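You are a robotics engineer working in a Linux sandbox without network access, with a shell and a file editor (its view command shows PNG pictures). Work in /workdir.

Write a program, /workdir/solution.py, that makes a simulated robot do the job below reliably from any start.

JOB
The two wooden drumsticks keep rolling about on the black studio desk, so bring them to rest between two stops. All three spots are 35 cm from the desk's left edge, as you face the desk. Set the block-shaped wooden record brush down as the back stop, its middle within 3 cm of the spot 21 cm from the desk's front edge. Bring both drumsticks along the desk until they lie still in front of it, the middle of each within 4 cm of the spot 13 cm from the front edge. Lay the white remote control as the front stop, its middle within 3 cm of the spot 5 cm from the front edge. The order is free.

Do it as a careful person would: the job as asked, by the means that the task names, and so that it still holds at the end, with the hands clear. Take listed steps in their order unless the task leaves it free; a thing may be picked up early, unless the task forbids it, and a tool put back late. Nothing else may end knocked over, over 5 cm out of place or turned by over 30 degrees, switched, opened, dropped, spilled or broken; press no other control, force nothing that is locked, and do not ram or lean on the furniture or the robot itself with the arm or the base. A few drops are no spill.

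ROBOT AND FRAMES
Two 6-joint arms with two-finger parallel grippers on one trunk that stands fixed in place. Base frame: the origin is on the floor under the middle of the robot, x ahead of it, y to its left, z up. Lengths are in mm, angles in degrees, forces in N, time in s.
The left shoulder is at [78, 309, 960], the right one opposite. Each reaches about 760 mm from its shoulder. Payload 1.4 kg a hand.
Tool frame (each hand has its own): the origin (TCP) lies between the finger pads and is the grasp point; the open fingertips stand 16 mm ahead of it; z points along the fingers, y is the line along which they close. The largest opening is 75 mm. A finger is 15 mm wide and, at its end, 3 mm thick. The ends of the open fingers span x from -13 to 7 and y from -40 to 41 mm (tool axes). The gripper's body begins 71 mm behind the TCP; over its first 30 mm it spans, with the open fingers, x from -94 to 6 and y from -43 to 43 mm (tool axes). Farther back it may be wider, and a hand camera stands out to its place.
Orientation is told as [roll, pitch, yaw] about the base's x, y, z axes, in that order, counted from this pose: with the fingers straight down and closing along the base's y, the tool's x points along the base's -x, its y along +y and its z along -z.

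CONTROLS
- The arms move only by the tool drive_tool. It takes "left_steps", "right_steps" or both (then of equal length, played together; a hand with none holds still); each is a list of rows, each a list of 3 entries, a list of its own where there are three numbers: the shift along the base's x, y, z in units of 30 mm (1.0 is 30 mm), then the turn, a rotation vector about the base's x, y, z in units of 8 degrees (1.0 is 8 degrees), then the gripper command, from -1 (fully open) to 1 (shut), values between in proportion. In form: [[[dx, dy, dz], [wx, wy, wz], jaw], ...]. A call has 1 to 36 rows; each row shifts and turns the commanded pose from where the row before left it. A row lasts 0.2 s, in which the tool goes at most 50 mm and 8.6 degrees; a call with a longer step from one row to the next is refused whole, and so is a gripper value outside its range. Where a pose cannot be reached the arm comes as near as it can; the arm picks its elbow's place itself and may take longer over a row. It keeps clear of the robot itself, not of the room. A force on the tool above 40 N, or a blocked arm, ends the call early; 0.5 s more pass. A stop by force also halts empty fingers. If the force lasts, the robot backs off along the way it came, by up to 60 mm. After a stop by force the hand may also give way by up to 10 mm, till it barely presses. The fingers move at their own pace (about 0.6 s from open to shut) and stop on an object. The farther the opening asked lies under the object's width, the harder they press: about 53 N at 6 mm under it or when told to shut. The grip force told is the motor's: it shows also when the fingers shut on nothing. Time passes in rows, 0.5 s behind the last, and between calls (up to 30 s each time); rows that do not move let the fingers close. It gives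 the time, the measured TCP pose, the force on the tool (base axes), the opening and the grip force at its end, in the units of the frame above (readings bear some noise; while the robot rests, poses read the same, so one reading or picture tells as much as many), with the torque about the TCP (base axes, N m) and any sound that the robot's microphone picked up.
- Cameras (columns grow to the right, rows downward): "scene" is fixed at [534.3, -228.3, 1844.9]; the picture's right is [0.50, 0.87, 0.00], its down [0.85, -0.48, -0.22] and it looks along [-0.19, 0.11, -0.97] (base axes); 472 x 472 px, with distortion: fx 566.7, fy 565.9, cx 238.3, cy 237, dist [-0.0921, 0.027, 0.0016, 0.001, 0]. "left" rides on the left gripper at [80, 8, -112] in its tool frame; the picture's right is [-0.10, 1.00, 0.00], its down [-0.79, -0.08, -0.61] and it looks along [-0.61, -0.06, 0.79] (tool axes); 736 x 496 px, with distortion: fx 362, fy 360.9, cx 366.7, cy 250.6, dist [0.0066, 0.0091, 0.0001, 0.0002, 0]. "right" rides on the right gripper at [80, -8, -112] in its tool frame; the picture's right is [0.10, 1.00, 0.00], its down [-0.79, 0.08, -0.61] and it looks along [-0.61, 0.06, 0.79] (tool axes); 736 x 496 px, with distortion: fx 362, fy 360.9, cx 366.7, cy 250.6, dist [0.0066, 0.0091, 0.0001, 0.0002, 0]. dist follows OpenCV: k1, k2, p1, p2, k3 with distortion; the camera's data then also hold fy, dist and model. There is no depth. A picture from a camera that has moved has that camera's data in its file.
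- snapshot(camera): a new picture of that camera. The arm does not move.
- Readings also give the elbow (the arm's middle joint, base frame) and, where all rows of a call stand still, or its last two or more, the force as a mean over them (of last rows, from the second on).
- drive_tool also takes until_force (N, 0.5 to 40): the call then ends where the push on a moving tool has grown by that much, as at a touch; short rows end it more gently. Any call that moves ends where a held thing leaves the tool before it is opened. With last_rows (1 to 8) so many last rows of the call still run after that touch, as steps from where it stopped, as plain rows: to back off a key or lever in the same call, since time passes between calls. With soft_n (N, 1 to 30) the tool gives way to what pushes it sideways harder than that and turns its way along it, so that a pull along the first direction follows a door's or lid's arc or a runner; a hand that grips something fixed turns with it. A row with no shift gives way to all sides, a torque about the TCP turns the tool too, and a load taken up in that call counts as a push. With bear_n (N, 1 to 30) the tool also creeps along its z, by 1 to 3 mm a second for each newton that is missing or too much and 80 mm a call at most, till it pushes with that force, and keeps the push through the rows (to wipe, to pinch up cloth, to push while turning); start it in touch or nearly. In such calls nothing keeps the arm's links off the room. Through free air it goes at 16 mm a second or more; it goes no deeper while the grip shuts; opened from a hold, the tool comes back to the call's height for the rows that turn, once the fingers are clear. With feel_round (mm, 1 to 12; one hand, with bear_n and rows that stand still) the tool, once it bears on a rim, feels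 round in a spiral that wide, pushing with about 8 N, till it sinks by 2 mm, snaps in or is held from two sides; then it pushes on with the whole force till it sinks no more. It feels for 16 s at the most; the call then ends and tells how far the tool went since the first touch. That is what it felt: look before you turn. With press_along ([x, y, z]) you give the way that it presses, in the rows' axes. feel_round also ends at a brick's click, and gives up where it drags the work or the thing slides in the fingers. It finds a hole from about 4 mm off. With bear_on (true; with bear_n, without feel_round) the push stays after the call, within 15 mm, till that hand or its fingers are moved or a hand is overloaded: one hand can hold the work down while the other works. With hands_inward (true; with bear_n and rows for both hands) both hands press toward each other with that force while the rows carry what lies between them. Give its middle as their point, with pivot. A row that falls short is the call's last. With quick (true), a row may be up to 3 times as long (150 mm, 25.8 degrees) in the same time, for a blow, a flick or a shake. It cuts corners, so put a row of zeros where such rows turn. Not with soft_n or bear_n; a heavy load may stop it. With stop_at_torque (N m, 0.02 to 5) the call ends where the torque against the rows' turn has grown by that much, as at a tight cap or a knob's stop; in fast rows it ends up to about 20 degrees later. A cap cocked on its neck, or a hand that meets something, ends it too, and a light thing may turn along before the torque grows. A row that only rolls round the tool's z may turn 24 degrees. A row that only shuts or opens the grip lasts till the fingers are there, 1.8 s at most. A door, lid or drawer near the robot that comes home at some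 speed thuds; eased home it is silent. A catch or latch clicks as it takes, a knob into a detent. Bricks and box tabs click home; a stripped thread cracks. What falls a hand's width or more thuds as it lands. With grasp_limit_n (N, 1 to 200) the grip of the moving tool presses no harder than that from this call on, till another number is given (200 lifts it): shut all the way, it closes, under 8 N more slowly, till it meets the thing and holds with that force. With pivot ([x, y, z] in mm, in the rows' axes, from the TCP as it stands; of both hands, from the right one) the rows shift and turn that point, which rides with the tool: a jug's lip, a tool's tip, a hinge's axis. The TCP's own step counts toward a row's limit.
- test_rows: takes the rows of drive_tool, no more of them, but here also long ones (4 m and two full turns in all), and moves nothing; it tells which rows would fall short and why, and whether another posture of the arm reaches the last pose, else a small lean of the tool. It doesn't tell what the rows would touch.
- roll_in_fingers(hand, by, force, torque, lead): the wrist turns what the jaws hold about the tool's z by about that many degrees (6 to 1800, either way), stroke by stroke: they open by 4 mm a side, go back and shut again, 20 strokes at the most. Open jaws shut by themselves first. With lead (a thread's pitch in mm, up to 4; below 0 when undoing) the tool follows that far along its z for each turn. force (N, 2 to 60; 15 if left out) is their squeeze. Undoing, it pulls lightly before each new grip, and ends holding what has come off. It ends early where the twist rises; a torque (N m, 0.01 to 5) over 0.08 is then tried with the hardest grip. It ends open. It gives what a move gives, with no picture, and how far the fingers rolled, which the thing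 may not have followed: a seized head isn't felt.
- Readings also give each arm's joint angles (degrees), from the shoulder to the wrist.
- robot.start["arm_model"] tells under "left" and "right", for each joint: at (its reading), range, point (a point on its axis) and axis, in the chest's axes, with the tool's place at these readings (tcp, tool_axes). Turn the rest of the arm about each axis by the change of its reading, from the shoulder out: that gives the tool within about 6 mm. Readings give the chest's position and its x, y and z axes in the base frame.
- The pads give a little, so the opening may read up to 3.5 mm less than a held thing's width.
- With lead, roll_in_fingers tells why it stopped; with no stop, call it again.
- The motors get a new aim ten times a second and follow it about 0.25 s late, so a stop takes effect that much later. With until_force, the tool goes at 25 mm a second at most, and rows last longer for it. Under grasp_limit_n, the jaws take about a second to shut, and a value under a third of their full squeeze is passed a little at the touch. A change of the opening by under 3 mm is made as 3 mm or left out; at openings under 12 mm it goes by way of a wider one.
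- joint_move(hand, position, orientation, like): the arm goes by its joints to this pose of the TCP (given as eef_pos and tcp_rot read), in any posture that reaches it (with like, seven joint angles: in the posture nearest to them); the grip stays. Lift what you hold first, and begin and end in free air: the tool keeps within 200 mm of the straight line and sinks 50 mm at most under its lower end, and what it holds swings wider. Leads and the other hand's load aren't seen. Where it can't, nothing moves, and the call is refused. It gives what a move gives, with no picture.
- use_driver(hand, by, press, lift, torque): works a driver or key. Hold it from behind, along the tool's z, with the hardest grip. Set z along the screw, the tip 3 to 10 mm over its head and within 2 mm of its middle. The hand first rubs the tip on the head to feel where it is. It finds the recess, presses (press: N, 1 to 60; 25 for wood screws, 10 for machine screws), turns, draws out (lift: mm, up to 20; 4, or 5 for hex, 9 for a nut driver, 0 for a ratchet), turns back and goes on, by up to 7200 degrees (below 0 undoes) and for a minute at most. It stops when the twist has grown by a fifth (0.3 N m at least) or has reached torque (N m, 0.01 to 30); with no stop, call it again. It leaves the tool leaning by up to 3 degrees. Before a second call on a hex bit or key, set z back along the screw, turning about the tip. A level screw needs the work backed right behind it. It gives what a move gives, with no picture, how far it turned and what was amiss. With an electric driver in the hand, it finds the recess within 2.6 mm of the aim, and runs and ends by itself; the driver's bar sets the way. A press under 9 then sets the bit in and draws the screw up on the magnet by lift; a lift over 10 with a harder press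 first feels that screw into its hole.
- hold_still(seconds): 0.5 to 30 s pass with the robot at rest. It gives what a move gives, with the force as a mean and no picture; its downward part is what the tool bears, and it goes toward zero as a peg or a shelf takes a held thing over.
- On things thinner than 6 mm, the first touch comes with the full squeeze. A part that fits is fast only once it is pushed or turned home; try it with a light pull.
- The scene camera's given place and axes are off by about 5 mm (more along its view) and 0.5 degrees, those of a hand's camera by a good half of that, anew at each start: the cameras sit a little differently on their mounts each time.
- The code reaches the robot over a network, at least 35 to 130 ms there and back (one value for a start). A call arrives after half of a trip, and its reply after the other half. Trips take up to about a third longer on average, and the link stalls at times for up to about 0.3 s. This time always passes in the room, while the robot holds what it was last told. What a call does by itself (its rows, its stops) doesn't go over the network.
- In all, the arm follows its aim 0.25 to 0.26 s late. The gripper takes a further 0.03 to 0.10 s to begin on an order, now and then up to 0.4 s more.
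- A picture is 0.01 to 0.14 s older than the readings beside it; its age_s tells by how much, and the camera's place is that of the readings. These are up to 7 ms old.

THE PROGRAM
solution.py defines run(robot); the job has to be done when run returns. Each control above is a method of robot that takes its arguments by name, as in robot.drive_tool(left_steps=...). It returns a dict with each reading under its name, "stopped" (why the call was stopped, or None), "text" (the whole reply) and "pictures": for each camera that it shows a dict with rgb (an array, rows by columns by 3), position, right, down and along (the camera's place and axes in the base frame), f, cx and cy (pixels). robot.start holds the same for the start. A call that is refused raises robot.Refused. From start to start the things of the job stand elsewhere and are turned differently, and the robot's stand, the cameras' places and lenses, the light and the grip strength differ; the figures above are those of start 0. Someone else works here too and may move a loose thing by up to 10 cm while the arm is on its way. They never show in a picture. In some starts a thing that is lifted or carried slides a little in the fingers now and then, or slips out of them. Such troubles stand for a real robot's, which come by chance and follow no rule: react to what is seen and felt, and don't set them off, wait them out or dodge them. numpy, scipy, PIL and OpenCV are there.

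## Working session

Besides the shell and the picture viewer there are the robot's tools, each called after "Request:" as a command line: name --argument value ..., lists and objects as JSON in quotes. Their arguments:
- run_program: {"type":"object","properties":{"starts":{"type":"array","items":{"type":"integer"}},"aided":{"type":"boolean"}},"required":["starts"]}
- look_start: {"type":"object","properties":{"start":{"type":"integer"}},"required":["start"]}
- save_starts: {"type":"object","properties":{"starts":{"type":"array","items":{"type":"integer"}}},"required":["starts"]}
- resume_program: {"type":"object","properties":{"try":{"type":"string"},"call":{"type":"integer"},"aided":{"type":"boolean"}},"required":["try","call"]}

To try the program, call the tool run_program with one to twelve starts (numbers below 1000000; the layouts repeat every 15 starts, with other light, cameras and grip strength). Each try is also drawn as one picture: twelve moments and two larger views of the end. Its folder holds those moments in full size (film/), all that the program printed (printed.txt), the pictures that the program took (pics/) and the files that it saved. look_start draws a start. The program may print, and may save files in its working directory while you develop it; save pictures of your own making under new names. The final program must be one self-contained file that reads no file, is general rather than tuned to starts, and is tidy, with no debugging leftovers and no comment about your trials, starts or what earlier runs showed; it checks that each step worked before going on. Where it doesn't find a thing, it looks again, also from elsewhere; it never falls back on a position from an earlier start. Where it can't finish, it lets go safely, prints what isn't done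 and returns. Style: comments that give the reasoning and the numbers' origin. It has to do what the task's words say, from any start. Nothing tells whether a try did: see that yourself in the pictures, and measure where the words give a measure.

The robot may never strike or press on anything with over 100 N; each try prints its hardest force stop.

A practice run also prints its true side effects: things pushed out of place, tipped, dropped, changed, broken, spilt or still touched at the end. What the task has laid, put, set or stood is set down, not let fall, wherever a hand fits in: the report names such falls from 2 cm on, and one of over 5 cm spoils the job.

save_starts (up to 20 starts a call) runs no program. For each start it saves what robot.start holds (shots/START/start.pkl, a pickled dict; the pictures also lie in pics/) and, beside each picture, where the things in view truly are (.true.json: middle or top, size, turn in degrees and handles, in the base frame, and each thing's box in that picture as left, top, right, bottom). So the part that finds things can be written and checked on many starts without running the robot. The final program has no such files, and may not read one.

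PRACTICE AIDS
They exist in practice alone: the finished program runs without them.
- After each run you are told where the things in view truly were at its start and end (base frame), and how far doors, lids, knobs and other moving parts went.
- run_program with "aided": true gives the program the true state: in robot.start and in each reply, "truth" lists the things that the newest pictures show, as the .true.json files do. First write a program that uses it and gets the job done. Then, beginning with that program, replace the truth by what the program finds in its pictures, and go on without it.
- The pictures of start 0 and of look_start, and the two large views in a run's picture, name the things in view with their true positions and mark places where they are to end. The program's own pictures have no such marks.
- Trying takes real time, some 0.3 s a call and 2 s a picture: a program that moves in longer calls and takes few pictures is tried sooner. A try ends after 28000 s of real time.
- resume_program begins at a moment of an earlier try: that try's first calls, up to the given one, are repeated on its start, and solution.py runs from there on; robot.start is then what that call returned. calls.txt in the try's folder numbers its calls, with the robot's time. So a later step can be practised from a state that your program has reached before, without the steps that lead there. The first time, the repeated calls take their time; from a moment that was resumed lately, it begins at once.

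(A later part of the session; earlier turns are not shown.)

View /workdir/runs/029_start1030/film.png

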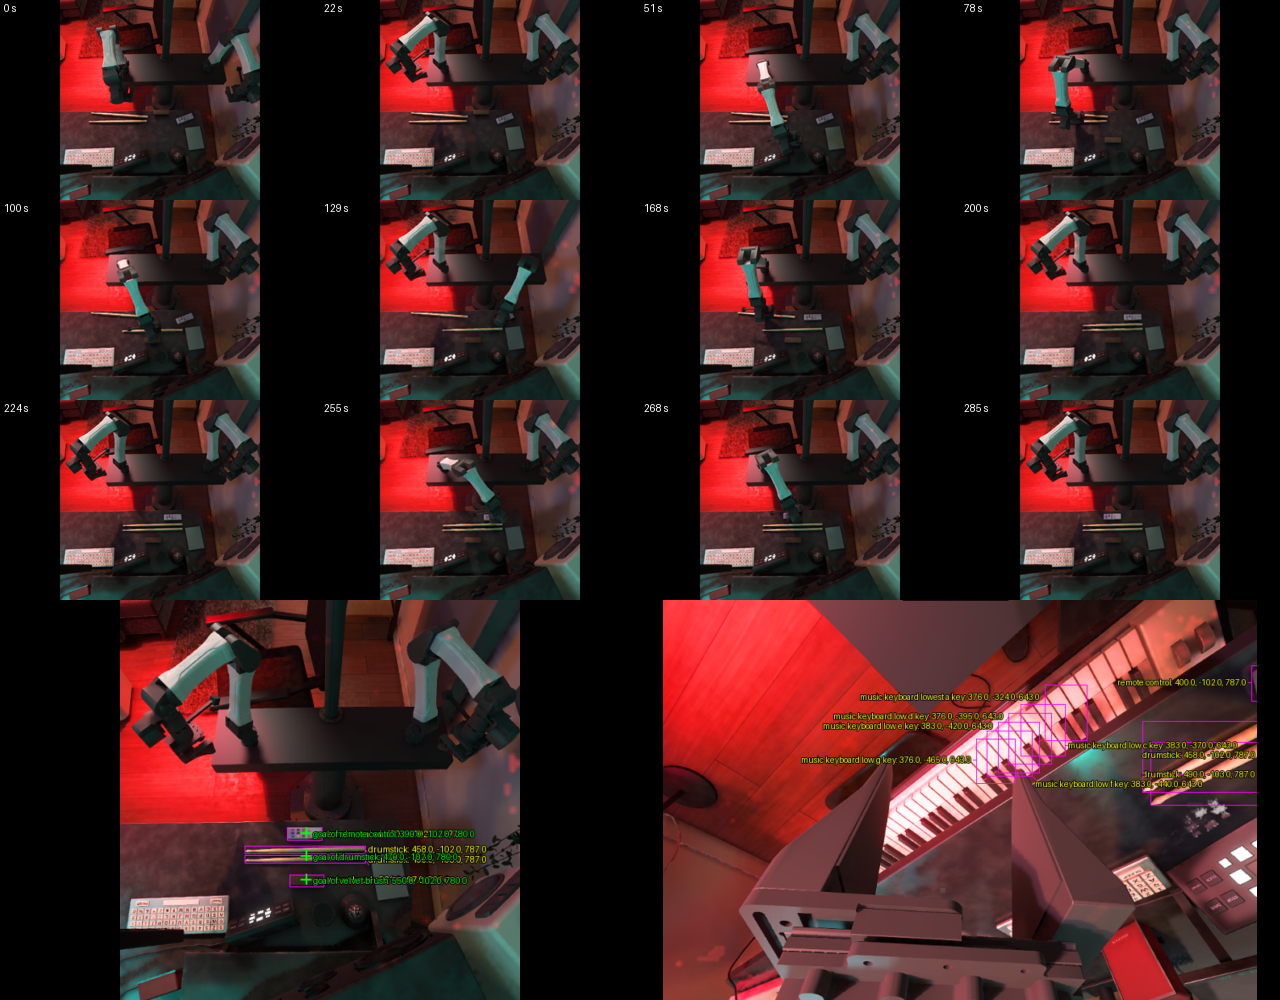

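View /workdir/runs/029_start1031/film.png

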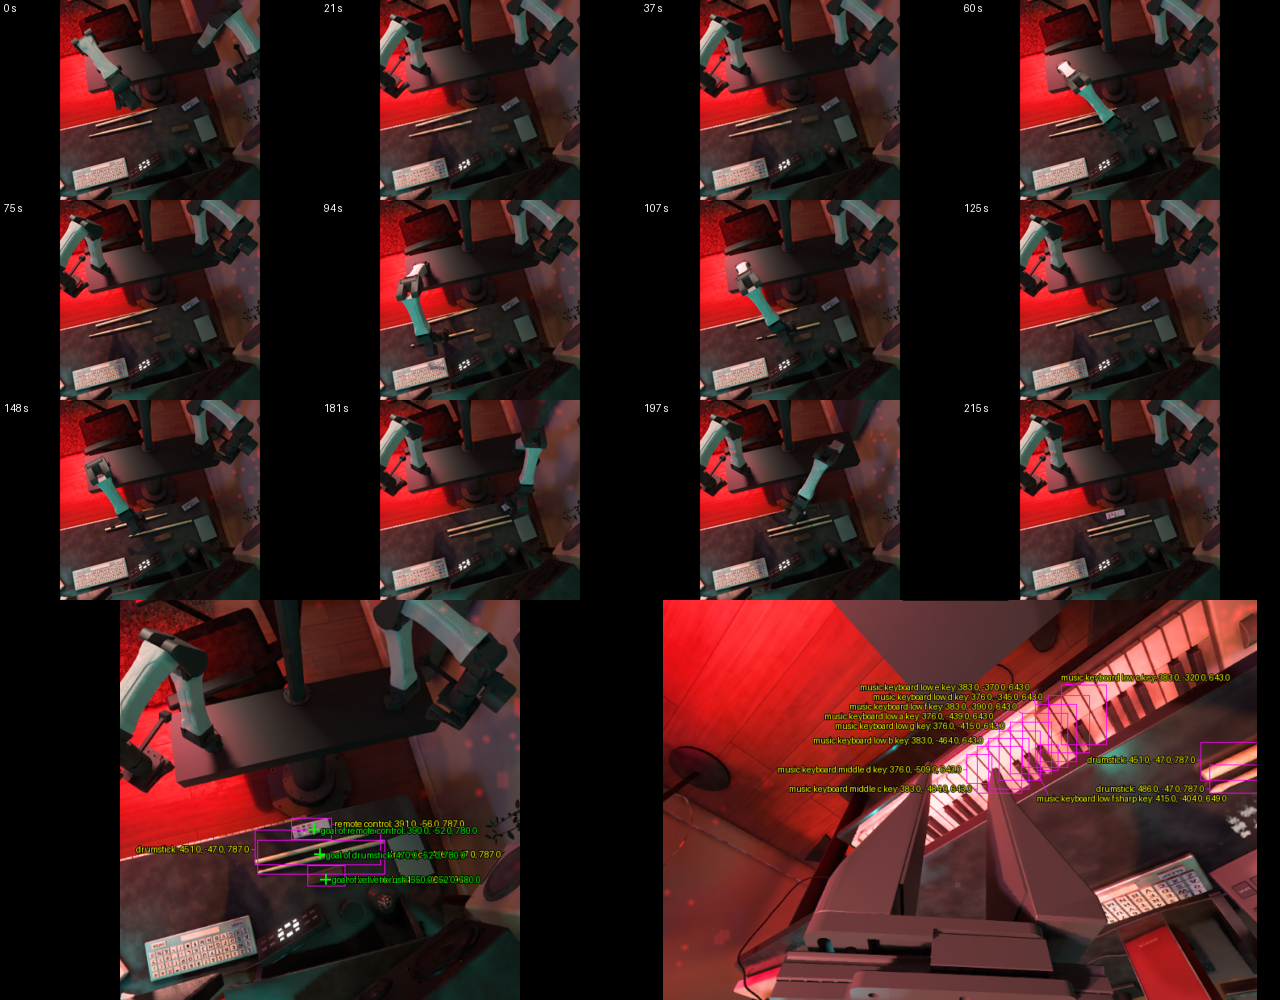

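```bash
cd /workdir && sed -n 1,540p solution.py
```

```text
"""Bring two drumsticks to rest between a record brush and a remote control.

The program goes round one loop: with both arms drawn back it measures the desk and the four
things in the scene camera, moves one thing that is not at its spot, and looks again.  A thing
that slipped, or that someone has moved, is thus simply found at a new place.

A pose on the desk is (x, y, direction of the long side in radians), in the base frame.
"""
from collections import defaultdict
from contextlib import suppress
from typing import NamedTuple

import cv2
import numpy as np
from scipy.spatial.transform import Rotation

DESK_Z = 780.0           # height of the desk's top; each grasp feels for it as well
FROM_LEFT = 350.0        # all three spots, from the task
EDGE_LEAN = 0.11         # the desk's left edge runs outward by this much per mm of depth
FREE_DEPTH = 260.0       # the desk's own gear begins this far from its front edge
STICK_SPACING = 34.0     # leaves 20 mm between the sticks, for a finger to open in
MARGIN = 8.0             # the least gap that is planned between two things
FINGER_ROOM = 12.0       # how far an open finger stands off a thing where nothing is beside it
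HOVER = 55.0             # fingertips over the desk on arrival: the brush's height and the arm's sag
CARRY = 14.0             # a block is carried no higher than it takes to clear the desk
MOST_MOVES = 30          # four are needed; more where things block each other or a try fails
GRIP_FORCE = 22.0        # many times the weight of any of the things
LEFT, RIGHT = 1, -1


class Kind(NamedTuple):
    """A thing's own measures and the task's measures for it, in mm."""
    name: str
    length: float
    width: float
    height: float
    from_front: float
    tolerance: float


BRUSH = Kind("record brush", 110, 35, 30, 210, 30)
STICK = Kind("drumstick", 405, 14, 14, 130, 40)
REMOTE = Kind("remote control", 120, 40, 14, 50, 30)


# ---------------------------------------------------------------- geometry on the desk

def axes(angle):
    """Unit vectors along a direction and to its left."""
    c, s = np.cos(angle), np.sin(angle)
    return np.stack([c, s], -1), np.stack([-s, c], -1)


def half_turn(angle):
    """The shortest turn that does the same to a thing whose ends count alike."""
    return (angle + np.pi / 2) % np.pi - np.pi / 2


def placed(poses, points):
    """Points given in a thing's own axes, for each of its poses."""
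    poses = np.asarray(poses)[..., None, :]
    along, across = axes(poses[..., 2])
    return poses[..., :2] + points[:, :1] * along + points[:, 1:] * across


def relative(pose, points):
    """Points in a thing's own axes."""
    return (points - pose[:2]) @ np.stack(axes(pose[2]), -1)


def grid(*ranges):
    """All combinations of the given values, one to a row."""
    return np.stack(np.meshgrid(*ranges, indexing="ij"), -1).reshape(-1, len(ranges))


def spread(half, step):
    """Values from -half to half."""
    return np.linspace(-half, half, int(round(2 * half / step)) + 1)


class Thing(NamedTuple):
    kind: Kind
    pose: np.ndarray

    def outline(self):
        """Points about 5 mm apart round the thing, in its own axes."""
        length, width = self.kind.length / 2, self.kind.width / 2
        return np.concatenate([grid(spread(length, 5), [-width, width]),
                               grid([-length, length], spread(width, 5))])

    def distance(self, points):
        """How far points lie outside the thing; below zero inside it."""
        beyond = np.abs(relative(self.pose, points)) - [self.kind.length / 2, self.kind.width / 2]
        return np.linalg.norm(np.maximum(beyond, 0), axis=-1) + np.minimum(beyond.max(-1), 0)


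class Desk(NamedTuple):
    """The desk's own frame: depth from its front edge, and distance from its left edge."""
    corner: np.ndarray   # a pose whose direction points to the back

    def measure(self, points):
        """Points as (from the front edge, from the left edge)."""
        return relative(self.corner, points) * [1, -1]

    def pose(self, from_front, from_left):
        """The pose of a thing that lies there, parallel to the front edge."""
        middle = placed(self.corner, np.array([[from_front, -from_left]]))[0]
        return np.array([*middle, self.corner[2] + np.pi / 2])


# ---------------------------------------------------------------- seeing

# Weights of the logarithms of red, green and blue.  Their sums are above zero because both
# things are also lighter than the desk.
YELLOW = np.float32([0.55, 0.8, -1])
BLUE = np.float32([0.1, -0.8, 1])


def project(picture, points):
    """Pixels of base-frame points, by OpenCV's lens model; far outside for points not in view."""
    rays = points - np.asarray(picture["position"])
    depth = np.maximum(rays @ picture["along"], 1.0)
    x, y = rays @ picture["right"] / depth, rays @ picture["down"] / depth
    k1, k2, p1, p2, k3 = picture["dist"]
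    r2 = np.minimum(x * x + y * y, 2.0)     # beyond any picture's corner the model is void
    radial = 1 + r2 * (k1 + r2 * (k2 + r2 * k3))
    u = x * radial + 2 * p1 * x * y + p2 * (r2 + 2 * x * x)
    v = y * radial + p1 * (r2 + 2 * y * y) + 2 * p2 * x * y
    return np.stack([picture["f"] * u + picture["cx"], picture["fy"] * v + picture["cy"]], -1)


class TopView:
    """A picture redrawn on a level plane at 1 mm a pixel.

    It holds the logarithms of the colours, so that differences in it depend neither on the
    exposure nor on the colour cast: a step of 0.2 is a change by a fifth, well above the grain.
    What the camera does not see is NaN.  By default it spans the desk within the arms' reach.
    """

    def __init__(self, picture, height, low=(200, -760), high=(700, 460)):
        self.low = np.floor(low)
        self.eye = np.asarray(picture["position"]) - [0, 0, DESK_Z + height]
        xs, ys = np.arange(self.low[0], high[0]), np.arange(self.low[1], high[1])
        self.points = grid(xs, ys).reshape(len(xs), len(ys), 2)
        level = np.full((len(xs), len(ys), 1), DESK_Z + height)
        pixels = project(picture, np.concatenate([self.points, level], -1)).astype(np.float32)
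        # The 10 grey levels keep the grain of near-black pixels from counting as colour.
        colours = np.log(cv2.GaussianBlur(picture["rgb"].astype(np.float32), (0, 0), 0.6) + 10)
        if "hidden" in picture:
            colours[picture["hidden"]] = np.nan
        self.colours = cv2.remap(colours, pixels, None, cv2.INTER_LINEAR,
                                 borderValue=(np.nan,) * 3)

    def at(self, image, points):
        """The values of an image of this view at points on the plane."""
        index = np.rint(points - self.low).astype(int)
        rows, columns = index[..., 0], index[..., 1]
        inside = (rows >= 0) & (rows < image.shape[0]) & (columns >= 0) & (columns < image.shape[1])
        values = image[np.where(inside, rows, 0), np.where(inside, columns, 0)]
        values[~inside] = np.nan
        return values


def blur(image, sigma):
    return cv2.GaussianBlur(image, (0, 0), sigma)


def mean_seen(values, axis, least=1):
    """The mean of the values that were seen; NaN where there are too few."""
    count = np.isfinite(values).sum(axis)
    return np.where(count >= least, np.nansum(values, axis) / np.maximum(count, 1), np.nan)


def peak(candidates, scores, width):
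    """The middle of the best-scoring candidates, which is finer than their grid."""
    weights = np.exp((scores - scores.max()) / width)
    return weights @ candidates / weights.sum()


def find_front_edge(picture):
    """The front edge as a pose that points to the back, or None.

    It is the longest line with an even, dark top behind it and another colour before it.  The
    step counts only up to a small limit at each point, since the drumsticks and the piano keys
    under the desk make stronger lines, but shorter ones.
    """
    view = TopView(picture, 0)
    colours = cv2.GaussianBlur(view.colours, (0, 0), sigmaX=3.0, sigmaY=0.8)
    ys = np.arange(-740, 240, 7.0)
    top = np.nanmedian(view.at(colours[..., 1], grid(np.arange(400, 600, 10.0), ys)))

    def scores(lines):
        before, behind, farther = (view.at(colours, placed(lines, grid([depth], ys)))
                                   for depth in (-3, 3, 10))
        step = np.clip(np.linalg.norm(before - behind, axis=-1) / 0.2 - 0.4, 0, 1)
        even = np.clip(1.5 - np.linalg.norm(farther - behind, axis=-1) / 0.2, 0, 1)
        dark = behind[..., 1] < top + 0.7
        return np.nansum(step * (1 + even * dark) / 2, 1) * 7     # mm of edge

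    lines = grid(np.arange(230, 500, 2.0), [0], np.radians(spread(12, 0.3)))
    support = scores(lines)
    if support.max() < 200:     # a fifth of the length that is searched
        return None
    lines = lines[support.argmax()] + grid(spread(4, 0.5), [0], np.radians(spread(0.6, 0.1)))
    return peak(lines, scores(lines), 15)


def find_desk(picture, front):
    """The desk's frame, from where the grey top gives way to the red floor on the left, or None."""
    view = TopView(picture, 0)
    redness = blur(view.colours[..., 0] - view.colours[..., 1], 1.5)
    # Behind the rounded corner and before the notebook, whose own side lies close to the edge.
    depths = np.arange(20, 120, 3.0)
    edge = np.stack([depths, (depths - STICK.from_front) * EDGE_LEAN], -1)
    corners = np.array([[*point, front[2]]
                        for point in placed(front, grid([0], np.arange(60, 430.0)))])

    def band(offsets):
        return mean_seen(np.stack([view.at(redness, placed(corners, edge + [0, offset]))
                                   for offset in offsets]), 0)

    # The step has to show close to the line and farther off, which rules out spots of light.
    steps = np.minimum(band([2, 4, 6]) - band([-2, -4, -6]),
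                       band([6, 12, 18]) - band([-8, -16, -24, -32]))
    scores = np.nan_to_num(mean_seen(np.clip(steps, -0.5, 0.5), 1, least=12))
    if scores.max() < 0.14:     # under half of the step between the top and the floor
        return None
    near = np.abs(np.arange(len(scores)) - scores.argmax()) < 8
    return Desk(peak(corners[near], scores[near], 0.02))


def rim_values(view, image, kind, poses, offsets, width=1.0):
    """An image's values along a block's four sides, for each pose: [poses, 4 sides, 8 points].

    There is one such array for each offset, which is in mm outward from the (ends, long sides).
    """
    sides = [grid(spread(0.8, 0.23), [sign]) for sign in (1, -1)]
    ends = [grid([sign], spread(0.55, 0.157)) for sign in (1, -1)]
    rim = np.concatenate(sides + ends)
    outward = np.trunc(rim)
    values = []
    for offset in offsets:
        points = placed(poses, rim * [kind.length / 2, width * kind.width / 2] + outward * offset)
        if offset[0] > 0:
            # A side that faces the camera shows below the top, shifted towards the camera's foot.
            to_eye = view.eye[:2] - points
            normals = placed(poses * [0, 0, 1], outward)
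            faces_eye = np.sum(to_eye * normals, -1, keepdims=True) > 0
            points = points + faces_eye * to_eye * 0.65 * kind.height / (view.eye[2] + kind.height)
        values.append(view.at(image, points.reshape(len(poses), 4, 8, 2)))
    return values


def turned_about(pose, along, across, degrees):
    """Poses around a pose: all combinations of these shifts in its own axes and these turns."""
    changes = grid(along, across, np.radians(degrees))
    return np.column_stack([placed(pose, changes[:, :2]), pose[2] + changes[:, 2]])


def find_block(picture, kind, desk, known):
    """The pose of the brush or the remote, anywhere but on the known things, or None.

    Its outline is laid over the picture, and all its sides have to show a step in the colour
    that sets it apart: yellow for the wood, and blue for the white plastic, which is bluer than
    the notebook and the drumsticks.
    """
    view = TopView(picture, kind.height - 2)
    colour = view.colours @ (YELLOW if kind is BRUSH else BLUE)
    if kind is BRUSH:
        colour[(desk.measure(view.points) < 0).any(-1)] = np.nan   # the floor is brown too

    def scores(poses, image, margins):
        inner, outer = rim_values(view, image, kind, poses, np.outer([-1, 1], margins))
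        sides = mean_seen(np.clip(inner - outer, -0.5, 0.5), 2, least=3)
        # A side out of sight counts as half as plain as the others; two are too many.
        sides = np.where(np.isnan(sides), mean_seen(sides, 1, least=3)[:, None] / 2, sides)
        return np.nan_to_num((sides.mean(1) + sides.min(1)) / 2, nan=-1)

    rough, fine = blur(colour, 2.5), blur(colour, 1.2)
    poses = turned_about(desk.corner, np.arange(0, 290, 7), -np.arange(20, 800, 7),
                         np.arange(0, 180, 10))
    for thing in known:
        poses = poses[thing.distance(poses[:, :2]) > 12]
    found = np.concatenate([scores(part, rough, [7, 7]) for part in np.array_split(poses, 20)])
    poses = turned_about(poses[found.argmax()], spread(10, 1), spread(10, 1), spread(10, 1))
    found = scores(poses, fine, [6, 4])
    # Half of the full score, which an outline with one blank side cannot reach.
    return peak(poses, found, 0.012) if found.max() > 0.24 else None


def find_block_closely(picture, kind, near):
    """The pose of the brush or the remote near a given pose, in a hand's picture, or None.

    From there the lamps glare on the desk and on the wood, so colour alone does not do: an edge
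    also has to be sharp, with an even colour along its inside.  The width is left free, since
    a few mm of error in the hand's height change it by a tenth.
    """
    view = TopView(picture, kind.height - 4, near[:2] - 170, near[:2] + 170)

    def tint(colours):
        return colours @ YELLOW if kind is BRUSH else colours.min(-1)

    def change(a, b):
        return np.linalg.norm(a - b, axis=-1)

    def scores(poses, image, margins, width):
        offsets = np.outer([-1, 1, 3], margins)
        inner, outer, beyond = rim_values(view, image, kind, poses, offsets, width)
        beyond = np.where(np.isnan(beyond), outer, beyond)
        usual = mean_seen(inner, (1, 2))[:, None, None]
        step = change(inner, outer) + tint(inner) - tint(outer)
        slope = change(outer, beyond) + np.abs(tint(outer) - tint(beyond))
        edge = np.clip((step - slope) / 2 - 0.3 * change(inner, usual), -0.3, 0.4)
        sides = mean_seen(edge, 2, least=3)
        ends = np.nan_to_num(mean_seen(sides[:, 2:], 1))
        return np.nan_to_num((sides[:, :2].mean(1) + sides[:, :2].min(1) + ends) / 3, nan=-1)

    rough, fine = blur(view.colours, 1.2), blur(view.colours, 0.7)
    poses = turned_about(near, spread(48, 8), spread(57, 3), spread(12, 3))
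    found = np.max([scores(poses, rough, [8, 3.5], width) for width in (0.85, 1.02)], 0)
    # Under glare the clutter beside the brush scores as well as it does: the nearer match wins.
    found -= np.abs(relative(near, poses[:, :2])[:, 1]) / 800
    poses = turned_about(poses[found.argmax()], spread(16, 2), spread(4, 1), spread(4, 1))
    found = np.max([scores(poses, fine, [7, 2], width) for width in (0.82, 0.91, 1, 1.09)], 0)
    # Half of the full score for the remote; the brown brush stands out less.
    return peak(poses, found, 0.01) if found.max() > (0.12 if kind is BRUSH else 0.2) else None


def find_sticks(picture, desk, near=None, known=()):
    """The drumsticks in view but for known things, the plainest first, each as (pose, play).

    Play is how far along its length the stick may lie from that pose, either way: nothing
    where both its ends are seen.  With a pose given, only the desk around it is searched.
    """
    bounds = () if near is None else (near[:2] - 130, near[:2] + 130)
    view = TopView(picture, STICK.height / 2, *bounds)
    # The pale wood is bright in both red and green; the floor and the lamps' glare in only one.
    pale = view.colours[..., :2].min(-1)
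    # Piano keys show in front of the desk, and a computer keyboard lies behind its free part.
    depth = desk.measure(view.points)[..., 0]
    unseen = np.isnan(pale) | (depth < -3) | (depth > FREE_DEPTH - 10)
    if unseen.all():
        return []
    pale = np.where(unseen, np.median(pale[~unseen]), pale)

    def morph(image, operation, size):
        disc = cv2.getStructuringElement(cv2.MORPH_ELLIPSE, (size, size))
        return cv2.morphologyEx(image, operation, disc)

    # Keep what is bright and narrower than the remote: that takes two sticks side by side.
    bright = pale - morph(morph(pale, cv2.MORPH_CLOSE, 5), cv2.MORPH_OPEN, 37)
    bright = np.clip((bright - 0.4) / 0.4, 0, 1)     # 1.5 to 2.2 times as bright as the desk
    for thing in known:
        bright[thing.distance(view.points) < 5] = 0
    solid = morph(bright, cv2.MORPH_OPEN, 5)[::2, ::2]     # without the glint on the desk's edge
    points, weights = view.points[::2, ::2][solid > 0], solid[solid > 0]
    bright[unseen] = np.nan

    sticks = []
    angles = np.radians(spread(90, 0.5)) if near is None else near[2] + np.radians(spread(20, 0.5))
    while len(sticks) < 3 and weights.sum() > 100:
        # Hough transform: the band of a stick's width that holds most of the points.
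        bins = np.rint(axes(angles)[1] @ points.T).astype(int) + 1200
        votes = np.array([np.bincount(row, weights, 2400) for row in bins])
        votes = cv2.GaussianBlur(votes, (0, 1), 4)
        # One of its sides has to be clear, or it would run aslant over two sticks that touch.
        votes -= np.minimum(np.roll(votes, STICK.width, 1), np.roll(votes, -STICK.width, 1))
        row, column = np.unravel_index(votes.argmax(), votes.shape)
        line = np.array([*(axes(angles[row])[1] * (column - 1200)), angles[row]])

        # The stretch of a stick's length that covers most of what is bright along that line.
        places = np.arange(-1200, 1200.0)
        profile = view.at(bright, placed(line, grid(places, [-2, 0, 2]))).reshape(-1, 3)
        profile = np.fmax.reduce(profile, 1)
        cover = np.convolve(np.nan_to_num(profile, nan=0.1), np.ones(int(STICK.length)), "same")
        fits = places[cover > cover.max() - 2]
        pose = np.array([*placed(line, np.array([[(fits[0] + fits[-1]) / 2, 0]]))[0], line[2]])

        offsets = relative(pose, points)
        own = (np.abs(offsets) < [STICK.length / 2 + 10, STICK.width / 2 + 2]).all(1)
        seen = weights[own].sum() * 4 / STICK.width          # 4 mm^2 to a point
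        if seen < 60:
            break
        slope, shift = np.polyfit(*offsets[own].T, 1, w=np.sqrt(weights[own]))
        pose = pose + [*(axes(pose[2])[1] * shift), np.arctan(slope)]
        if near is not None or seen > 150:      # a row of keys comes to 100 mm
            sticks.append((pose, (fits[-1] - fits[0]) / 2))
        points, weights = points[~own], weights[~own]
    return sticks


# ---------------------------------------------------------------- planning

def tool_rotation(roll_pitch_yaw):
    """The tool's axes for an orientation as the readings tell it."""
    fingers_down = Rotation.from_euler("y", 180, degrees=True)
    return Rotation.from_euler("xyz", roll_pitch_yaw, degrees=True) * fingers_down


def unit(vectors):
    return vectors / np.linalg.norm(vectors, axis=-1, keepdims=True)


def posture(side, position, rotation):
    """For a tool's pose: the arm's reach from shoulder to wrist, and the wrist's bend and roll.

    The lengths are those of robot.start["arm_model"]: upper arm 264, forearm 252, and 74 on to
    where the last two axes cross.
    """
    x, z = rotation.apply([1, 0, 0]), rotation.apply([0, 0, 1])
    crossing = position - 166.5 * z - 44 * x - [60, 0, 960]
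    crossing[..., 1] -= 300 * side
    outward = unit(crossing * [1, 1, 0])
    normal = np.cross([0, 0, 1], outward)
    link = unit(z - normal * np.sum(z * normal, -1, keepdims=True))
    wrist = crossing - 74 * link - 20 * outward
    reach = np.linalg.norm(wrist, axis=-1)
    forearm = np.arcsin(wrist[..., 2] / reach) - np.arccos(
        np.clip((252 ** 2 + reach ** 2 - 264 ** 2) / (2 * 252 * reach), -1, 1))
    bend = forearm - np.arctan2(link[..., 2], np.sum(link * outward, -1))
    roll = np.arccos(np.sum(x * np.cross(normal, link), -1).clip(-1, 1))
    return reach, np.degrees(bend), np.degrees(roll)


class Grasp(NamedTuple):
    """How a hand takes a thing by its long sides.  As arrays, the fields stand for many grasps."""
    side: float     # LEFT or RIGHT
    flip: float     # 0 or -180 degrees: at which end of the thing the hand's camera is
    tilt: float     # degrees about the closing line: more reach, and the pads still lie flat
    shift: float    # mm from the thing's middle, along it
    lean: float     # degrees about the thing's length: yet more reach, but the thing tips with it

    def tool(self, pose, back=0.0):
        """The TCP's place and axes: fingertips on the desk, or drawn back to that height."""
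        zero = np.zeros_like(self.tilt)
        rotation = (Rotation.from_euler("z", pose[2])
                    * Rotation.from_rotvec(np.stack([self.lean, zero, zero], -1), degrees=True)
                    * tool_rotation(np.stack([zero, self.tilt, self.flip], -1)))
        x, y, z = (rotation.apply(axis) for axis in np.eye(3))
        # The fingertips stand 16 mm ahead of the TCP, span -13 to 7 mm along its x and, open
        # for the brush, stand 30 mm to either side.
        height = DESK_Z + (np.maximum(13 * x, -7 * x) + 30 * np.abs(y) - 16 * z)[..., 2:]
        middle = pose[:2] + np.multiply.outer(self.shift, axes(pose[2])[0])
        return np.concatenate([middle, height], -1) + back * z / z[..., 2:], rotation

    def held(self, position, rotation):
        """The pose of the thing that a tool at this place holds."""
        closing = rotation.apply([0, 1, 0])
        angle = np.arctan2(-closing[0], closing[1]) - np.radians(self.flip)
        angle = (angle + np.pi / 2) % (2 * np.pi) - np.pi / 2
        return np.array([*(position[:2] - self.shift * axes(angle)[0]), angle])

    def strain(self, pose, back=0.0):
        """How near the arm is to its limits there: 0 at ease, 1 at the last pose to plan for.

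        The arm ends at 516 mm of reach, 102 degrees of bend and 118 degrees of roll, which is a
        strain of 1.17 or more; the rest is room for the corrections on the way.
        """
        reach, bend, roll = posture(self.side, *self.tool(pose, back))
        return np.max([(reach - 420) / 82, (bend - 75) / 23, (roll - 85) / 25], 0).clip(0)


def grasp_table(kind):
    """The grasps to choose from, one to a row.

    The tilts end where the gripper's camera or its body would come down to the brush's height;
    for a stick sooner, since the hand tilts on while it slides one.  Only the brush is tall
    enough for a leaning grasp.
    """
    if kind is STICK:
        return grid([LEFT, RIGHT], [0, -180], np.arange(-24, 17, 4), spread(100, 50), [0])
    leans = [0, -7, -14] if kind is BRUSH else [0]
    return grid([LEFT, RIGHT], [0, -180], np.arange(-32, 25, 4), spread(20, 10), leans)


class Move(NamedTuple):
    thing: Thing
    others: list
    grasp: Grasp
    way: list       # poses, from where the thing is to where it is to be
    over: float     # the height of what it has to be carried over


def finger_room(desk, thing, shift, others):
    """How far each finger may stand off the thing's left and right side: half the gap there."""
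    signs = np.array([1, -1])
    sides = placed(thing.pose, grid([shift], signs * thing.kind.width / 2))
    depths = desk.measure(sides)[:, 0]
    room = FREE_DEPTH - depths
    if thing.kind is STICK:
        # A fingertip in front of the desk could catch on its edge; a block is lifted clear of it.
        room = np.minimum(room, depths - 3)
    room = np.clip(room, 5, FINGER_ROOM)
    for other in others:
        along, across = relative(thing.pose, placed(other.pose, other.outline())).T
        beside = np.outer(signs, across[np.abs(along - shift) < 20])
        gaps = np.min(beside, 1, where=beside > 0, initial=np.inf) - thing.kind.width / 2
        # A finger is 3 mm thick at its tip and grows by a quarter of a mm for each mm above it.
        room = np.minimum(room, (gaps - 3 - other.kind.height / 4) / 2)
    return np.maximum(room, -1.5)       # at the least, the tip goes between two that touch


def span(kind, start, end):
    """How far the thing's ends go, at most, between two poses."""
    return np.linalg.norm(end[:2] - start[:2]) + abs(end[2] - start[2]) * kind.length / 2


def ways(desk, start, goal):
    """Ways to the goal: lengthways, across to its depth and lengthways again; or straight."""
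    depth = desk.measure(goal[:2])[0]
    rightward = -axes(desk.corner[2])[1]
    for pull in (0, 50, -50, 100, -100, 150, 225, 300):
        pulled = start + [*(pull * rightward), 0]
        yield [start, pulled, desk.pose(depth, desk.measure(pulled[:2])[1]), goal]
    yield [start, goal]


def plan_move(desk, thing, others, goal, failed):
    """The easiest move of a thing to a goal, or None.

    Grasps like those that have failed count as harder, and so does, with each failure, any strain.
    """
    kind, outline = thing.kind, thing.outline()
    if any(other.distance(placed(goal, outline)).min() < MARGIN for other in others):
        return None

    table = grasp_table(kind)
    grasps = Grasp(*table.T)
    shifts = np.unique(grasps.shift)
    room = np.array([[finger_room(desk, Thing(kind, pose), shift, others).min()
                      for pose in (thing.pose, goal)] for shift in shifts])
    room = room[np.searchsorted(shifts, grasps.shift)]
    # Best is an upright hand at the thing's middle, with 7 mm or more beside each finger.
    effort = ((grasps.tilt / 20) ** 2 + 0.6 * np.abs(grasps.lean)
              + 1.5 * np.abs(grasps.shift) / shifts.max()
              + np.maximum(7 - room, 0).sum(1) / 2 + np.where(room[:, 1] < 3, np.inf, 0))
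    for grasp in failed:
        # An arm's error depends on its posture, so the other hand or flip is worth trying too.
        alike = np.abs(table - grasp) <= [0, 0, 8, 0, 0]
        effort += 1.5 * alike.all(1) + alike[:, :2].all(1)
```

```bash
cd /workdir && sed -n 541,1065p solution.py
```

```text
    at_ends = np.maximum.reduce([grasps.strain(pose, back)
                                 for pose in (thing.pose, goal) for back in (0, HOVER)])
    if at_ends.min() > 1:
        return None

    best, best_cost = None, np.inf
    for way in ways(desk, thing.pose, goal):
        legs = list(zip(way, way[1:]))
        poses = np.concatenate([np.linspace(a, b, int(span(kind, a, b) / 8) + 2) for a, b in legs])
        over, tight = 0.0, 0.0
        for other in others:
            gaps = other.distance(placed(poses, outline)).min(1)
            # A thing that starts close to another may leave it, but not come closer.
            if gaps.min() < min(MARGIN, gaps[0] - 1):
                over = max(over, other.kind.height)
            tight = max(tight, min(2 * MARGIN, gaps[0]) - gaps.min())
        if over and kind is STICK:
            continue
        strain = np.maximum.reduce([at_ends] + [grasps.strain(pose, over) for pose in way])
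        costs = np.where(strain > 1, np.inf, effort + 3 * (1 + len(failed)) * strain ** 2)
        costs += over / 4 + min(tight, MARGIN) / 4 + sum(span(kind, a, b) for a, b in legs) / 200
        if kind is STICK and len(legs) == 1:
            costs += 1          # a stick that arrives lengthways has no reason to roll on
        if costs.min() < best_cost:
            best = Move(thing, others, Grasp(*table[costs.argmin()]), way, over)
            best_cost = costs.min()
    return best


def shortfall(desk):
    """How far short of the spots to aim: the brush's is at the end of the arms' reach.

    It takes up half of the stops' tolerance at the most, and is the same for all three spots.
    """
    grasps = Grasp(*grasp_table(BRUSH).T)
    for short in range(7, 15, 2):
        strain = grasps.strain(desk.pose(BRUSH.from_front - short, FROM_LEFT), HOVER)
        if strain[grasps.lean == 0].min() < 0.87:
            return short
    return 15


def lies_at(thing, goal):
    """Whether a thing is near its goal.  The rest of the tolerance is for errors of measuring."""
    along, across = np.abs(relative(goal, thing.pose[:2]))
    turn = abs(np.degrees(half_turn(thing.pose[2] - goal[2])))
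    if thing.kind is STICK:     # closely across, since the other stick has to pass it
        return along < 12 and across < 7 and turn < 2.5
    return np.hypot(along / 13, across / 10) < 1 and turn < 7


def open_goals(desk, things):
    """What is left to do, in the order back stop, sticks, front stop: {index: goal}."""
    short = shortfall(desk)
    goals = {i: desk.pose(thing.kind.from_front - short, FROM_LEFT)
             for i, thing in enumerate(things)}
    sticks = [i for i, thing in enumerate(things) if thing.kind is STICK]
    # Sticks that both lie well within their tolerance need no places of their own.
    if len(sticks) == 2 and all((np.abs(relative(goals[i], things[i].pose[:2])) < [12, 23]).all()
                                and abs(half_turn(things[i].pose[2] - goals[i][2])) < 0.1
                                for i in sticks):
        for i in sticks:
            del goals[i]
    else:
        # The stick farther back gets the back place, unless one already lies in the other's.
        places = [desk.pose(STICK.from_front - short + behind, FROM_LEFT)
                  for behind in (STICK_SPACING / 2, -STICK_SPACING / 2)]
        goals.update(max((list(zip(sticks, order)) for order in (places, places[::-1])),
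                         key=lambda pairs: sum(lies_at(things[i], goal) for i, goal in pairs)))
    return goals


def choose_move(desk, things, first, failed):
    """The next move and, if it only clears the way, the kind of thing that it is for; or None."""
    goals = open_goals(desk, things)
    todo = [i for i, goal in goals.items() if not lies_at(things[i], goal)]

    def plan(scene, i, goal):
        return plan_move(desk, scene[i], scene[:i] + scene[i + 1:], goal, failed[scene[i].kind])

    # Things are put aside only on the stretch of desk which the job uses anyway.
    left_end = FROM_LEFT - STICK.length / 2
    asides = [(i, desk.pose(depth, from_left)) for i, thing in enumerate(things)
              for depth, from_left in grid(np.linspace(REMOTE.from_front, BRUSH.from_front - 15, 6),
                                           np.arange(left_end + thing.kind.length / 2, 720, 30))]
    asides.sort(key=lambda aside: span(things[aside[0]].kind, things[aside[0]].pose, aside[1]))

    for i in sorted(todo, key=lambda i: things[i].kind is not first):
        move = plan(things, i, goals[i])
        if move:
            return move, None
        # Another thing is in the way, or no one arm reaches both ends: look for one move, of
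        # this thing or another, after which it can be done.
        for j, pose in [(j, goal) for j, goal in goals.items() if j != i] + asides:
            after = things[:j] + [Thing(things[j].kind, pose)] + things[j + 1:]
            move = plan(after, i, goals[i]) and plan(things, j, pose)
            if move:
                return move, things[i].kind
    return None


# ---------------------------------------------------------------- acting

class Mishap(Exception):
    """A step did not work.  The hand lets go, and the desk is looked at again."""


class Arm:
    """One arm.  Its joints are soft, so it is steered by its readings rather than by its aim."""

    def __init__(self, robot, side):
        self.robot, self.side, self.name = robot, side, "left" if side == LEFT else "right"
        # Beside the shoulder, where the arm hides no part of the desk from the scene camera.
        place, yaw = ([165, 360, 1000], 30) if side == LEFT else ([165, -400, 1000], -45)
        self.parking = np.array(place, float), tool_rotation([0, 0, yaw])
        self.shoulder = np.array([78, 309 * side, 960])
        self.read(robot.start)
        self.aim = self.position, self.rotation
        self.opening = self.width

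    def read(self, reply):
        self.position = np.array(reply[self.name + "_eef_pos"])
        self.rotation = tool_rotation(reply[self.name + "_tcp_rot"])
        self.width = reply[self.name + "_grip_width"]
        self.elbow = np.array(reply[self.name + "_elbow"])

    def drive(self, position, rotation, step=30):
        """Take the aim there in a straight line, that many mm a row."""
        # Stay 4 mm short of a straight elbow, where the arm lurches and its reckoned force leaps.
        beyond = max(posture(self.side, position, rotation)[0] - 512, 0)
        position = position - beyond * unit((position - self.shoulder) * [1, 1, 0])
        shift = position - self.aim[0]
        turn = np.degrees((rotation * self.aim[1].inv()).as_rotvec())
        rows = max(np.linalg.norm(shift) / step, np.linalg.norm(turn) / min(8, step / 4))
        rows = int(np.clip(np.ceil(rows), 1, 36))
        row = [(shift / rows / 30).tolist(), (turn / rows / 8).tolist(),
               float(np.clip(1 - 2 * self.opening / 75, -1, 1))]
        try:
            reply = self.robot.drive_tool(**{self.name + "_steps": [row] * rows},
                                          grasp_limit_n=GRIP_FORCE)
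        except self.robot.Refused as refusal:
            raise Mishap(f"the {self.name} arm refused to move: {refusal}") from refusal
        self.read(reply)
        if reply["stopped"]:
            self.aim = self.position, self.rotation
            raise Mishap(f"the {self.name} arm was stopped: {reply['stopped']}")
        self.aim = position, rotation

    def rise(self, height):
        self.drive(self.aim[0] + [0, 0, height], self.aim[1], step=5)

    def jaws(self, opening):
        self.opening = opening
        self.drive(*self.aim)

    def holds(self, kind):
        # The pads give by up to 3.5 mm, and a lean of 14 degrees adds a quarter of the height.
        return -4.5 < self.width - kind.width < kind.height / 4

    def check_grip(self, kind):
        if not self.holds(kind):
            raise Mishap(f"the fingers stand {self.width:.0f} mm apart, not on the {kind.name}")

    def settle(self, position, rotation, level=False):
        """Shift and yaw the aim by what is missing, till the readings agree with that pose.

        It has to be close only along the closing line.  With level, the aim keeps its height,
        since the fingertips are on the desk.
        """
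        # The joints stick and then slip a little too far, so later corrections are held back.
        for share in (1, 0.8, 0.7, 0.7, 0.7, 0.7, 0):
            missing = (position - self.position) * [1, 1, not level]
            yaw = (rotation * self.rotation.inv()).as_rotvec()[2]
            sideways = abs(missing @ rotation.apply([0, 1, 0]))
            if sideways < 2.2 and np.linalg.norm(missing) < 6 and abs(yaw) < np.radians(0.7):
                return
            aim = self.aim[0] + share * missing
            aim[2] = max(aim[2], position[2] - 14)      # any lower would be to press on something
            # Friction and sag account for up to 20 mm; with more, something holds the arm back.
            if not share or np.linalg.norm(aim - position) > 35:
                break
            yaw_ahead = (self.aim[1] * rotation.inv()).as_rotvec()[2] + share * yaw
            self.drive(aim, Rotation.from_euler("z", yaw_ahead) * rotation, step=10)
        if np.linalg.norm(missing) > 12:
            raise Mishap(f"the {self.name} hand stays {np.linalg.norm(missing):.0f} mm off its aim")

    def touch_down(self, expected):
        """Go down till the desk stops the hand; tell how far over the expected height that is.

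        The arm gives way by 2 mm for each newton, so 7 mm too low is a light touch.  What the hand
        has not followed is taken back and 3 mm more, which the joints' friction holds: fingertips
        that press on the desk would drag the hand aside as they move.
        """
        trailing = min(self.position[2] - self.aim[0][2], 8)     # as much as friction explains
        self.rise(expected - 7 - trailing - self.aim[0][2])
        self.rise(self.position[2] + 3 - trailing - self.aim[0][2])
        return self.position[2] - expected

    def go_up(self):
        """Go straight up till the fingers clear the tallest of the things."""
        height = max(DESK_Z + BRUSH.height + HOVER - self.position[2], 10)
        self.drive(self.position + [0, 0, height], self.aim[1], step=10)

    def park(self):
        if np.linalg.norm(self.aim[0] - self.parking[0]) > 1:
            try:
                self.drive(*self.parking)
            except Mishap:
                self.go_up()
                self.drive(*self.parking, step=15)
            # Folded up, the arm hardly sags; so this is what a stop has left unknown of the aim.
            if np.linalg.norm(self.position - self.aim[0]) > 8:
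                self.aim = self.position, self.rotation

    def limbs(self):
        """The arm as rods (end, end, radius) that enclose it."""
        wrist, hand, camera, fingers = self.position + self.rotation.apply(
            [[-44, 0, -240], [-44, 0, -110], [80, 0, -112], [-10, 0, -10]])
        return [(self.shoulder, self.elbow, 60), (self.elbow, wrist, 55), (wrist, hand, 62),
                (hand, camera, 40), (hand, fingers, 30)]

    def picture(self):
        """The hand camera's picture, with the fingers and the gripper's body marked as hidden."""
        picture = self.robot.snapshot(camera=self.name)["pictures"][self.name]
        hidden = np.zeros(picture["rgb"].shape[:2], np.uint8)
        finger = np.concatenate([grid([-15, 9], [-2, 5], [18]), grid([-60, 9], [-2, 27], [-72])])
        for sign in (1, -1):
            corners = (finger + [0, self.width / 2, 0]) * [1, sign, 1]
            pixels = project(picture, self.position + self.rotation.apply(corners))
            cv2.fillConvexPoly(hidden, cv2.convexHull(pixels.astype(np.int32)), 1)
        hidden[int(project(picture, self.position + self.rotation.apply([9, 0, -68]))[1]):] = 1
        return {**picture, "hidden": hidden > 0}


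def beside(pose, other):
    """What takes a stick's pose square onto another one's line: (x, y, turn)."""
    across = axes(other[2])[1]
    return np.array([*(across * ((other[:2] - pose[:2]) @ across)), half_turn(other[2] - pose[2])])


class Job:
    def __init__(self, robot):
        self.robot = robot
        self.arms = {side: Arm(robot, side) for side in (LEFT, RIGHT)}
        self.desk = None
        self.things = []                     # as they were last seen
        self.camera_error = np.zeros(3)
        self.failed = defaultdict(list)      # for each kind of thing, the grasps that went wrong

    def scene(self):
        """The scene camera's picture, with the arms marked as hidden."""
        picture = self.robot.snapshot(camera="scene")["pictures"]["scene"]
        picture = {**picture, "position": picture["position"] - self.camera_error}
        hidden = np.zeros(picture["rgb"].shape[:2], np.uint8)
        for arm in self.arms.values():
            for *ends, radius in arm.limbs():
                pixels = project(picture, np.array(ends)).astype(int).tolist()
                distance = np.linalg.norm(ends - picture["position"], axis=1).min()
                cv2.line(hidden, *pixels, 1, int(2 * radius * picture["f"] / distance))
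        return {**picture, "hidden": hidden > 0}

    def views(self):
        """Pictures of the desk, each taken only if those before it were not enough."""
        for arm in self.arms.values():
            arm.park()
        yield self.scene()
        self.robot.hold_still(seconds=1)
        yield self.scene()
        # From this height a hand's camera takes in 600 mm of the desk's width.
        for side, y in ((LEFT, 240), (LEFT, 150), (RIGHT, -150), (RIGHT, -350)):
            arm = self.arms[side]
            arm.opening = 75
            arm.drive(np.array([380.0, y, 970]), tool_rotation([0, -5, 0]))
            picture = arm.picture()
            arm.park()
            yield picture

    def measure_desk(self):
        """Find the desk's frame.  Its left edge may lie outside the scene camera's picture."""
        front = None
        for picture in self.views():
            if front is None:
                first, front = picture, find_front_edge(picture)
            desk = None if front is None else find_desk(picture, front)
            if desk is not None:
                # Two cameras disagree by some 10 mm; the remote, where both see it, tells how.
                poses = [find_block(view, REMOTE, desk, []) for view in (first, picture)]
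                shift = 0 if any(pose is None for pose in poses) else poses[0][1] - poses[1][1]
                return Desk(desk.corner + [0, shift, 0])
        raise Mishap("the desk's edges are not found")

    def survey(self):
        """The things that can be found, in the job's order: brush, sticks from the back, remote."""
        blocks, sticks = {}, []
        for picture in self.views():
            for kind in (REMOTE, BRUSH):      # in this order, since the remote could pass for both
                if kind not in blocks:
                    pose = find_block(picture, kind, self.desk, blocks.values())
                    if pose is not None:
                        blocks[kind] = Thing(kind, pose)
            found = find_sticks(picture, self.desk, known=blocks.values())
            sticks = max(sticks, [pose for pose, play in found if play < 15][:2], key=len)
            if len(sticks) == 2 and len(blocks) == 2:
                break
        things = [*blocks.values(), *(Thing(STICK, pose) for pose in sticks)]
        things.sort(key=lambda thing: (-thing.kind.from_front, -thing.pose[0]))
        self.things = [Thing(kind, np.array([*pose[:2], pose[2] % np.pi])) for kind, pose in things]
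        return self.things

    def look_closely(self, arm, move, offset):
        """Where the hand's camera has the thing, from its pose plus offset: along, across, turn."""
        kind, expected = move.thing.kind, move.thing.pose + offset
        picture = arm.picture()
        if kind is STICK:
            # The ends are out of sight, and the sticks look alike: take the match that accounts
            # for all the lines in view.
            known = [expected, *(t.pose + offset for t in move.others if t.kind is STICK)]
            under = expected + [*(move.grasp.shift * axes(expected[2])[0]), 0]
            lines = [pose for pose, _ in find_sticks(picture, self.desk, under)]

            def misfit(change):
                moved = [pose + [*change[:2], 0] for pose in known]
                return np.hypot(*change[:2]) / 2 + sum(
                    min(np.hypot(*beside(pose, line)[:2]) for pose in moved) for line in lines)

            change = min((beside(expected, line) for line in lines), key=misfit, default=None)
        else:
            pose = find_block_closely(picture, kind, expected)
            change = None if pose is None else pose - expected
        # The hand is up to 6 degrees off its readings; twice that is no such error.
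        if change is None or abs(change[2]) > np.radians(12):
            raise Mishap(f"the hand's camera does not find the {kind.name} where it was")
        return (*relative(expected, (expected + change)[:2]), change[2])

    def line_up(self, arm, move, within):
        """Bring the open fingers just over the thing, unless it lies more than so many mm aside.

        Return the offset: where the hand's camera has the thing, less where the scene camera has
        it.  That takes up the errors of the scene camera and of the arm's readings alike.
        """
        (kind, pose), grasp = move.thing, move.grasp
        lengthways, sideways = axes(pose[2])
        room = finger_room(self.desk, move.thing, grasp.shift, move.others)
        arm.opening = kind.width + room.sum()
        arm.drive(*grasp.tool(pose, HOVER))
        along, across, turn = self.look_closely(arm, move, np.zeros(3))
        if abs(across) > within or abs(along) > within + 20:
            raise Mishap(f"the {kind.name} is no longer where it was seen")
        # Lengthways the slanted view is no truer than the scene camera, so it counts half.
        offset = np.array([*(along / 2 * lengthways + across * sideways), turn])

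        # The hand's error of angle counts less from close by, and a thing still on the move shows.
        # Lengthways this look is of no use: the edge of the hand's shadow can pass for an end.
        arm.settle(*grasp.tool(pose + offset, kind.height + 10))
        _, across, turn = self.look_closely(arm, move, offset)
        if abs(across) > 7:
            raise Mishap(f"the {kind.name} is moving")
        return offset + [*(across * sideways), turn]

    def gauge(self):
        """Find the scene camera's error along x by a close look at the remote or the brush.

        The far spot is near the end of the arms' reach, so the plan has to know where it truly is.
        """
        things = self.survey()
        for attempt in range(4):
            moves = [plan_move(self.desk, thing, things[:i] + things[i + 1:], thing.pose, [])
                     for i, thing in enumerate(things) if thing.kind is not STICK]
            moves = [move for move in moves if move]
            if not moves:
                return
            move = moves[-1 - attempt % len(moves)]
            arm, (kind, pose) = self.arms[move.grasp.side], move.thing
            try:
                offset = self.line_up(arm, move, 35)[0]
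            except Mishap:
                offset = None
            self.back_off(arm, move)
            things = self.survey()
            # The two cameras can be compared only if the thing has stayed where it was.
            if offset is not None and any(thing.kind is kind and span(kind, thing.pose, pose) < 4
                                          for thing in things):
                self.camera_error[0] -= offset
                self.desk = Desk(self.desk.corner + [offset, 0, 0])
                return

    def take(self, arm, move):
        """Grip the thing where it lies; return the close look's offset and the desk's height."""
        (kind, pose), grasp = move.thing, move.grasp
        # An arm's own error is mostly under 15 mm, but 6 degrees at the wrist come to twice that.
        offset = self.line_up(arm, move, min(15 + 6 * len(self.failed[kind]), 35))
        if max(grasp.strain(end + offset, HOVER) for end in (pose, move.way[-1])) > 1.15:
            raise Mishap(f"the {arm.name} hand does not reach as far as its readings say")
        room = finger_room(self.desk, move.thing, grasp.shift, move.others)
        between = pose + offset + [*(axes(pose[2])[1] * (room[0] - room[1]) / 2), 0]
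        arm.settle(*grasp.tool(between, kind.height + 10))
        # Down in one stroke: a correction made with a finger on the thing would drag it.
        arm.drive(arm.aim[0] + grasp.tool(between, 5)[0] - arm.position, arm.aim[1], step=10)
        ground = arm.touch_down(grasp.tool(between)[0][2])
        if ground > 11:     # more than the readings err by, and less than the lowest thing's height
            raise Mishap("a finger has come down on something")
        arm.jaws(0)
        arm.check_grip(kind)
        return offset, ground

    def watch(self, move, expected):
        """Check that nothing else has been moved, and tell where a held stick truly is."""
        picture = self.scene()
        for other in move.others:
            if other.kind is not STICK:
                rest = [thing for thing in move.others if thing is not other]
                held = Thing(move.thing.kind, expected)
                pose = find_block(picture, other.kind, self.desk, [held, *rest])
                if pose is not None and np.linalg.norm(pose[:2] - other.pose[:2]) > 20:
                    raise Mishap(f"the {other.kind.name} has been moved")
        seen = expected
        for pose, play in find_sticks(picture, self.desk, known=move.others):
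            change = beside(expected, pose)
            if move.thing.kind is not STICK or np.hypot(*change[:2]) > 20 or abs(change[2]) > 0.2:
                raise Mishap("a drumstick has moved")
            seen = expected + change
            if play < 6 and np.linalg.norm(pose[:2] - expected[:2]) < 40:
                seen[:2] = pose[:2]
        return seen

    def bring(self, arm, move, offset, ground):
        """Slide a stick along the desk, or carry a block just over it, and set it down."""
        kind, grasp = move.thing.kind, move.grasp
        stations = [move.way[0]]
        for start, end in zip(move.way, move.way[1:]):
            stretches = int(np.ceil(span(kind, start, end) / 90))     # a look after each
            stations.extend(np.linspace(start, end, stretches + 1)[1:])

        def go(pose, lift=0, tilt=0):
            position, rotation = grasp._replace(tilt=grasp.tilt + tilt).tool(pose + offset)
            arm.settle(position + [0, 0, ground + lift], rotation, level=kind is STICK)
            arm.check_grip(kind)

        if kind is STICK:
            # The hand's height wanders by 3 mm on the way.  It tilts on by a degree or so at each
            # stretch, which is more than that at the stick's end: so the stick stays on the desk.
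            tilts = np.linspace(2, 6, len(stations)) * (1 if grasp.tilt > 0 else -1)
            for station, tilt in zip(stations[1:] + stations[-1:], tilts):
                # One degree of yaw is 4 mm at the stick's ends, so the scene camera steers.
                held = grasp.held(arm.position, arm.rotation)
                offset = held - self.watch(move, held - offset)
                go(station, tilt=tilt)
        else:
            for station in stations:
                go(station, move.over + CARRY)
                self.watch(move, station)
            go(stations[-1], 5)
        arm.touch_down(grasp.tool(stations[-1])[0][2] + ground)

    def let_go(self, arm, move):
        """Open the fingers as far as there is room, and draw them straight back."""
        kind, grasp = move.thing.kind, move.grasp
        room = finger_room(self.desk, Thing(kind, move.way[-1]), grasp.shift, move.others)
        held = grasp.held(arm.position, arm.rotation)
        # The aim comes to where the hand is, or the hand would spring to it as it leaves the desk.
        arm.opening = kind.width + 2 * room.min()
        arm.drive(np.array([*arm.position[:2], arm.aim[0][2]]), arm.aim[1])
        # A rising hand trails its aim towards the robot, by about 3 mm.
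        arm.drive(grasp.tool(held, HOVER + 10)[0] + [3, 0, 0], arm.aim[1], step=10)

    def back_off(self, arm, move):
        """Set down what is surely still held, open a little and go up.

        Fingers that have lost the remote must not go down again: they would press its keys.
        """
        if arm.opening == 0:
            with suppress(Mishap):
                arm.jaws(0)     # lasts till the fingers have stopped
                if arm.holds(move.thing.kind):
                    arm.touch_down(move.grasp.tool(move.way[0])[0][2])
            with suppress(Mishap):
                arm.jaws(min(arm.width + 14, 75) if arm.width > 5 else 1)
        with suppress(Mishap):
            arm.go_up()

    def work(self):
        """Move things till all lie at their spots, or no move is left."""
        self.desk = self.measure_desk()
        self.gauge()
        first = None
        for _ in range(MOST_MOVES):
            things = self.survey()
            choice = choose_move(self.desk, things, first, self.failed) if things else None
            if choice is None:
                # A stick may still be rolling: done is only what looks the same after a wait.
                self.robot.hold_still(seconds=3)
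                again = self.survey()
                if len(again) == len(things) and all(
                        np.linalg.norm(a.pose[:2] - b.pose[:2]) < 4 for a, b in zip(things, again)):
                    return
                continue
            move, first = choice
            arm = self.arms[move.grasp.side]
            try:
                self.bring(arm, move, *self.take(arm, move))
                self.let_go(arm, move)
            except Mishap as mishap:
                print(f"Moving the {move.thing.kind.name}: {mishap}; looking again.")
                self.failed[move.thing.kind].append(move.grasp)
                self.back_off(arm, move)
        self.survey()

    def report(self):
        for kind, number in ((BRUSH, 1), (STICK, 2), (REMOTE, 1)):
            poses = [thing.pose for thing in self.things if thing.kind is kind]
            if len(poses) < number:
                print(f"Not done: {number - len(poses)} {kind.name} not found.")
            for pose in poses:
                off = np.linalg.norm(self.desk.measure(pose[:2]) - [kind.from_front, FROM_LEFT])
                verdict = "Done" if off <= kind.tolerance else "Not done"
                print(f"{verdict}: {kind.name} {off:.0f} mm from its spot.")


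def run(robot):
    job = Job(robot)
    try:
        job.work()
    except Mishap as mishap:     # raised only while looking, so both hands are empty
        print(f"Giving up: {mishap}.")
    job.report()
```

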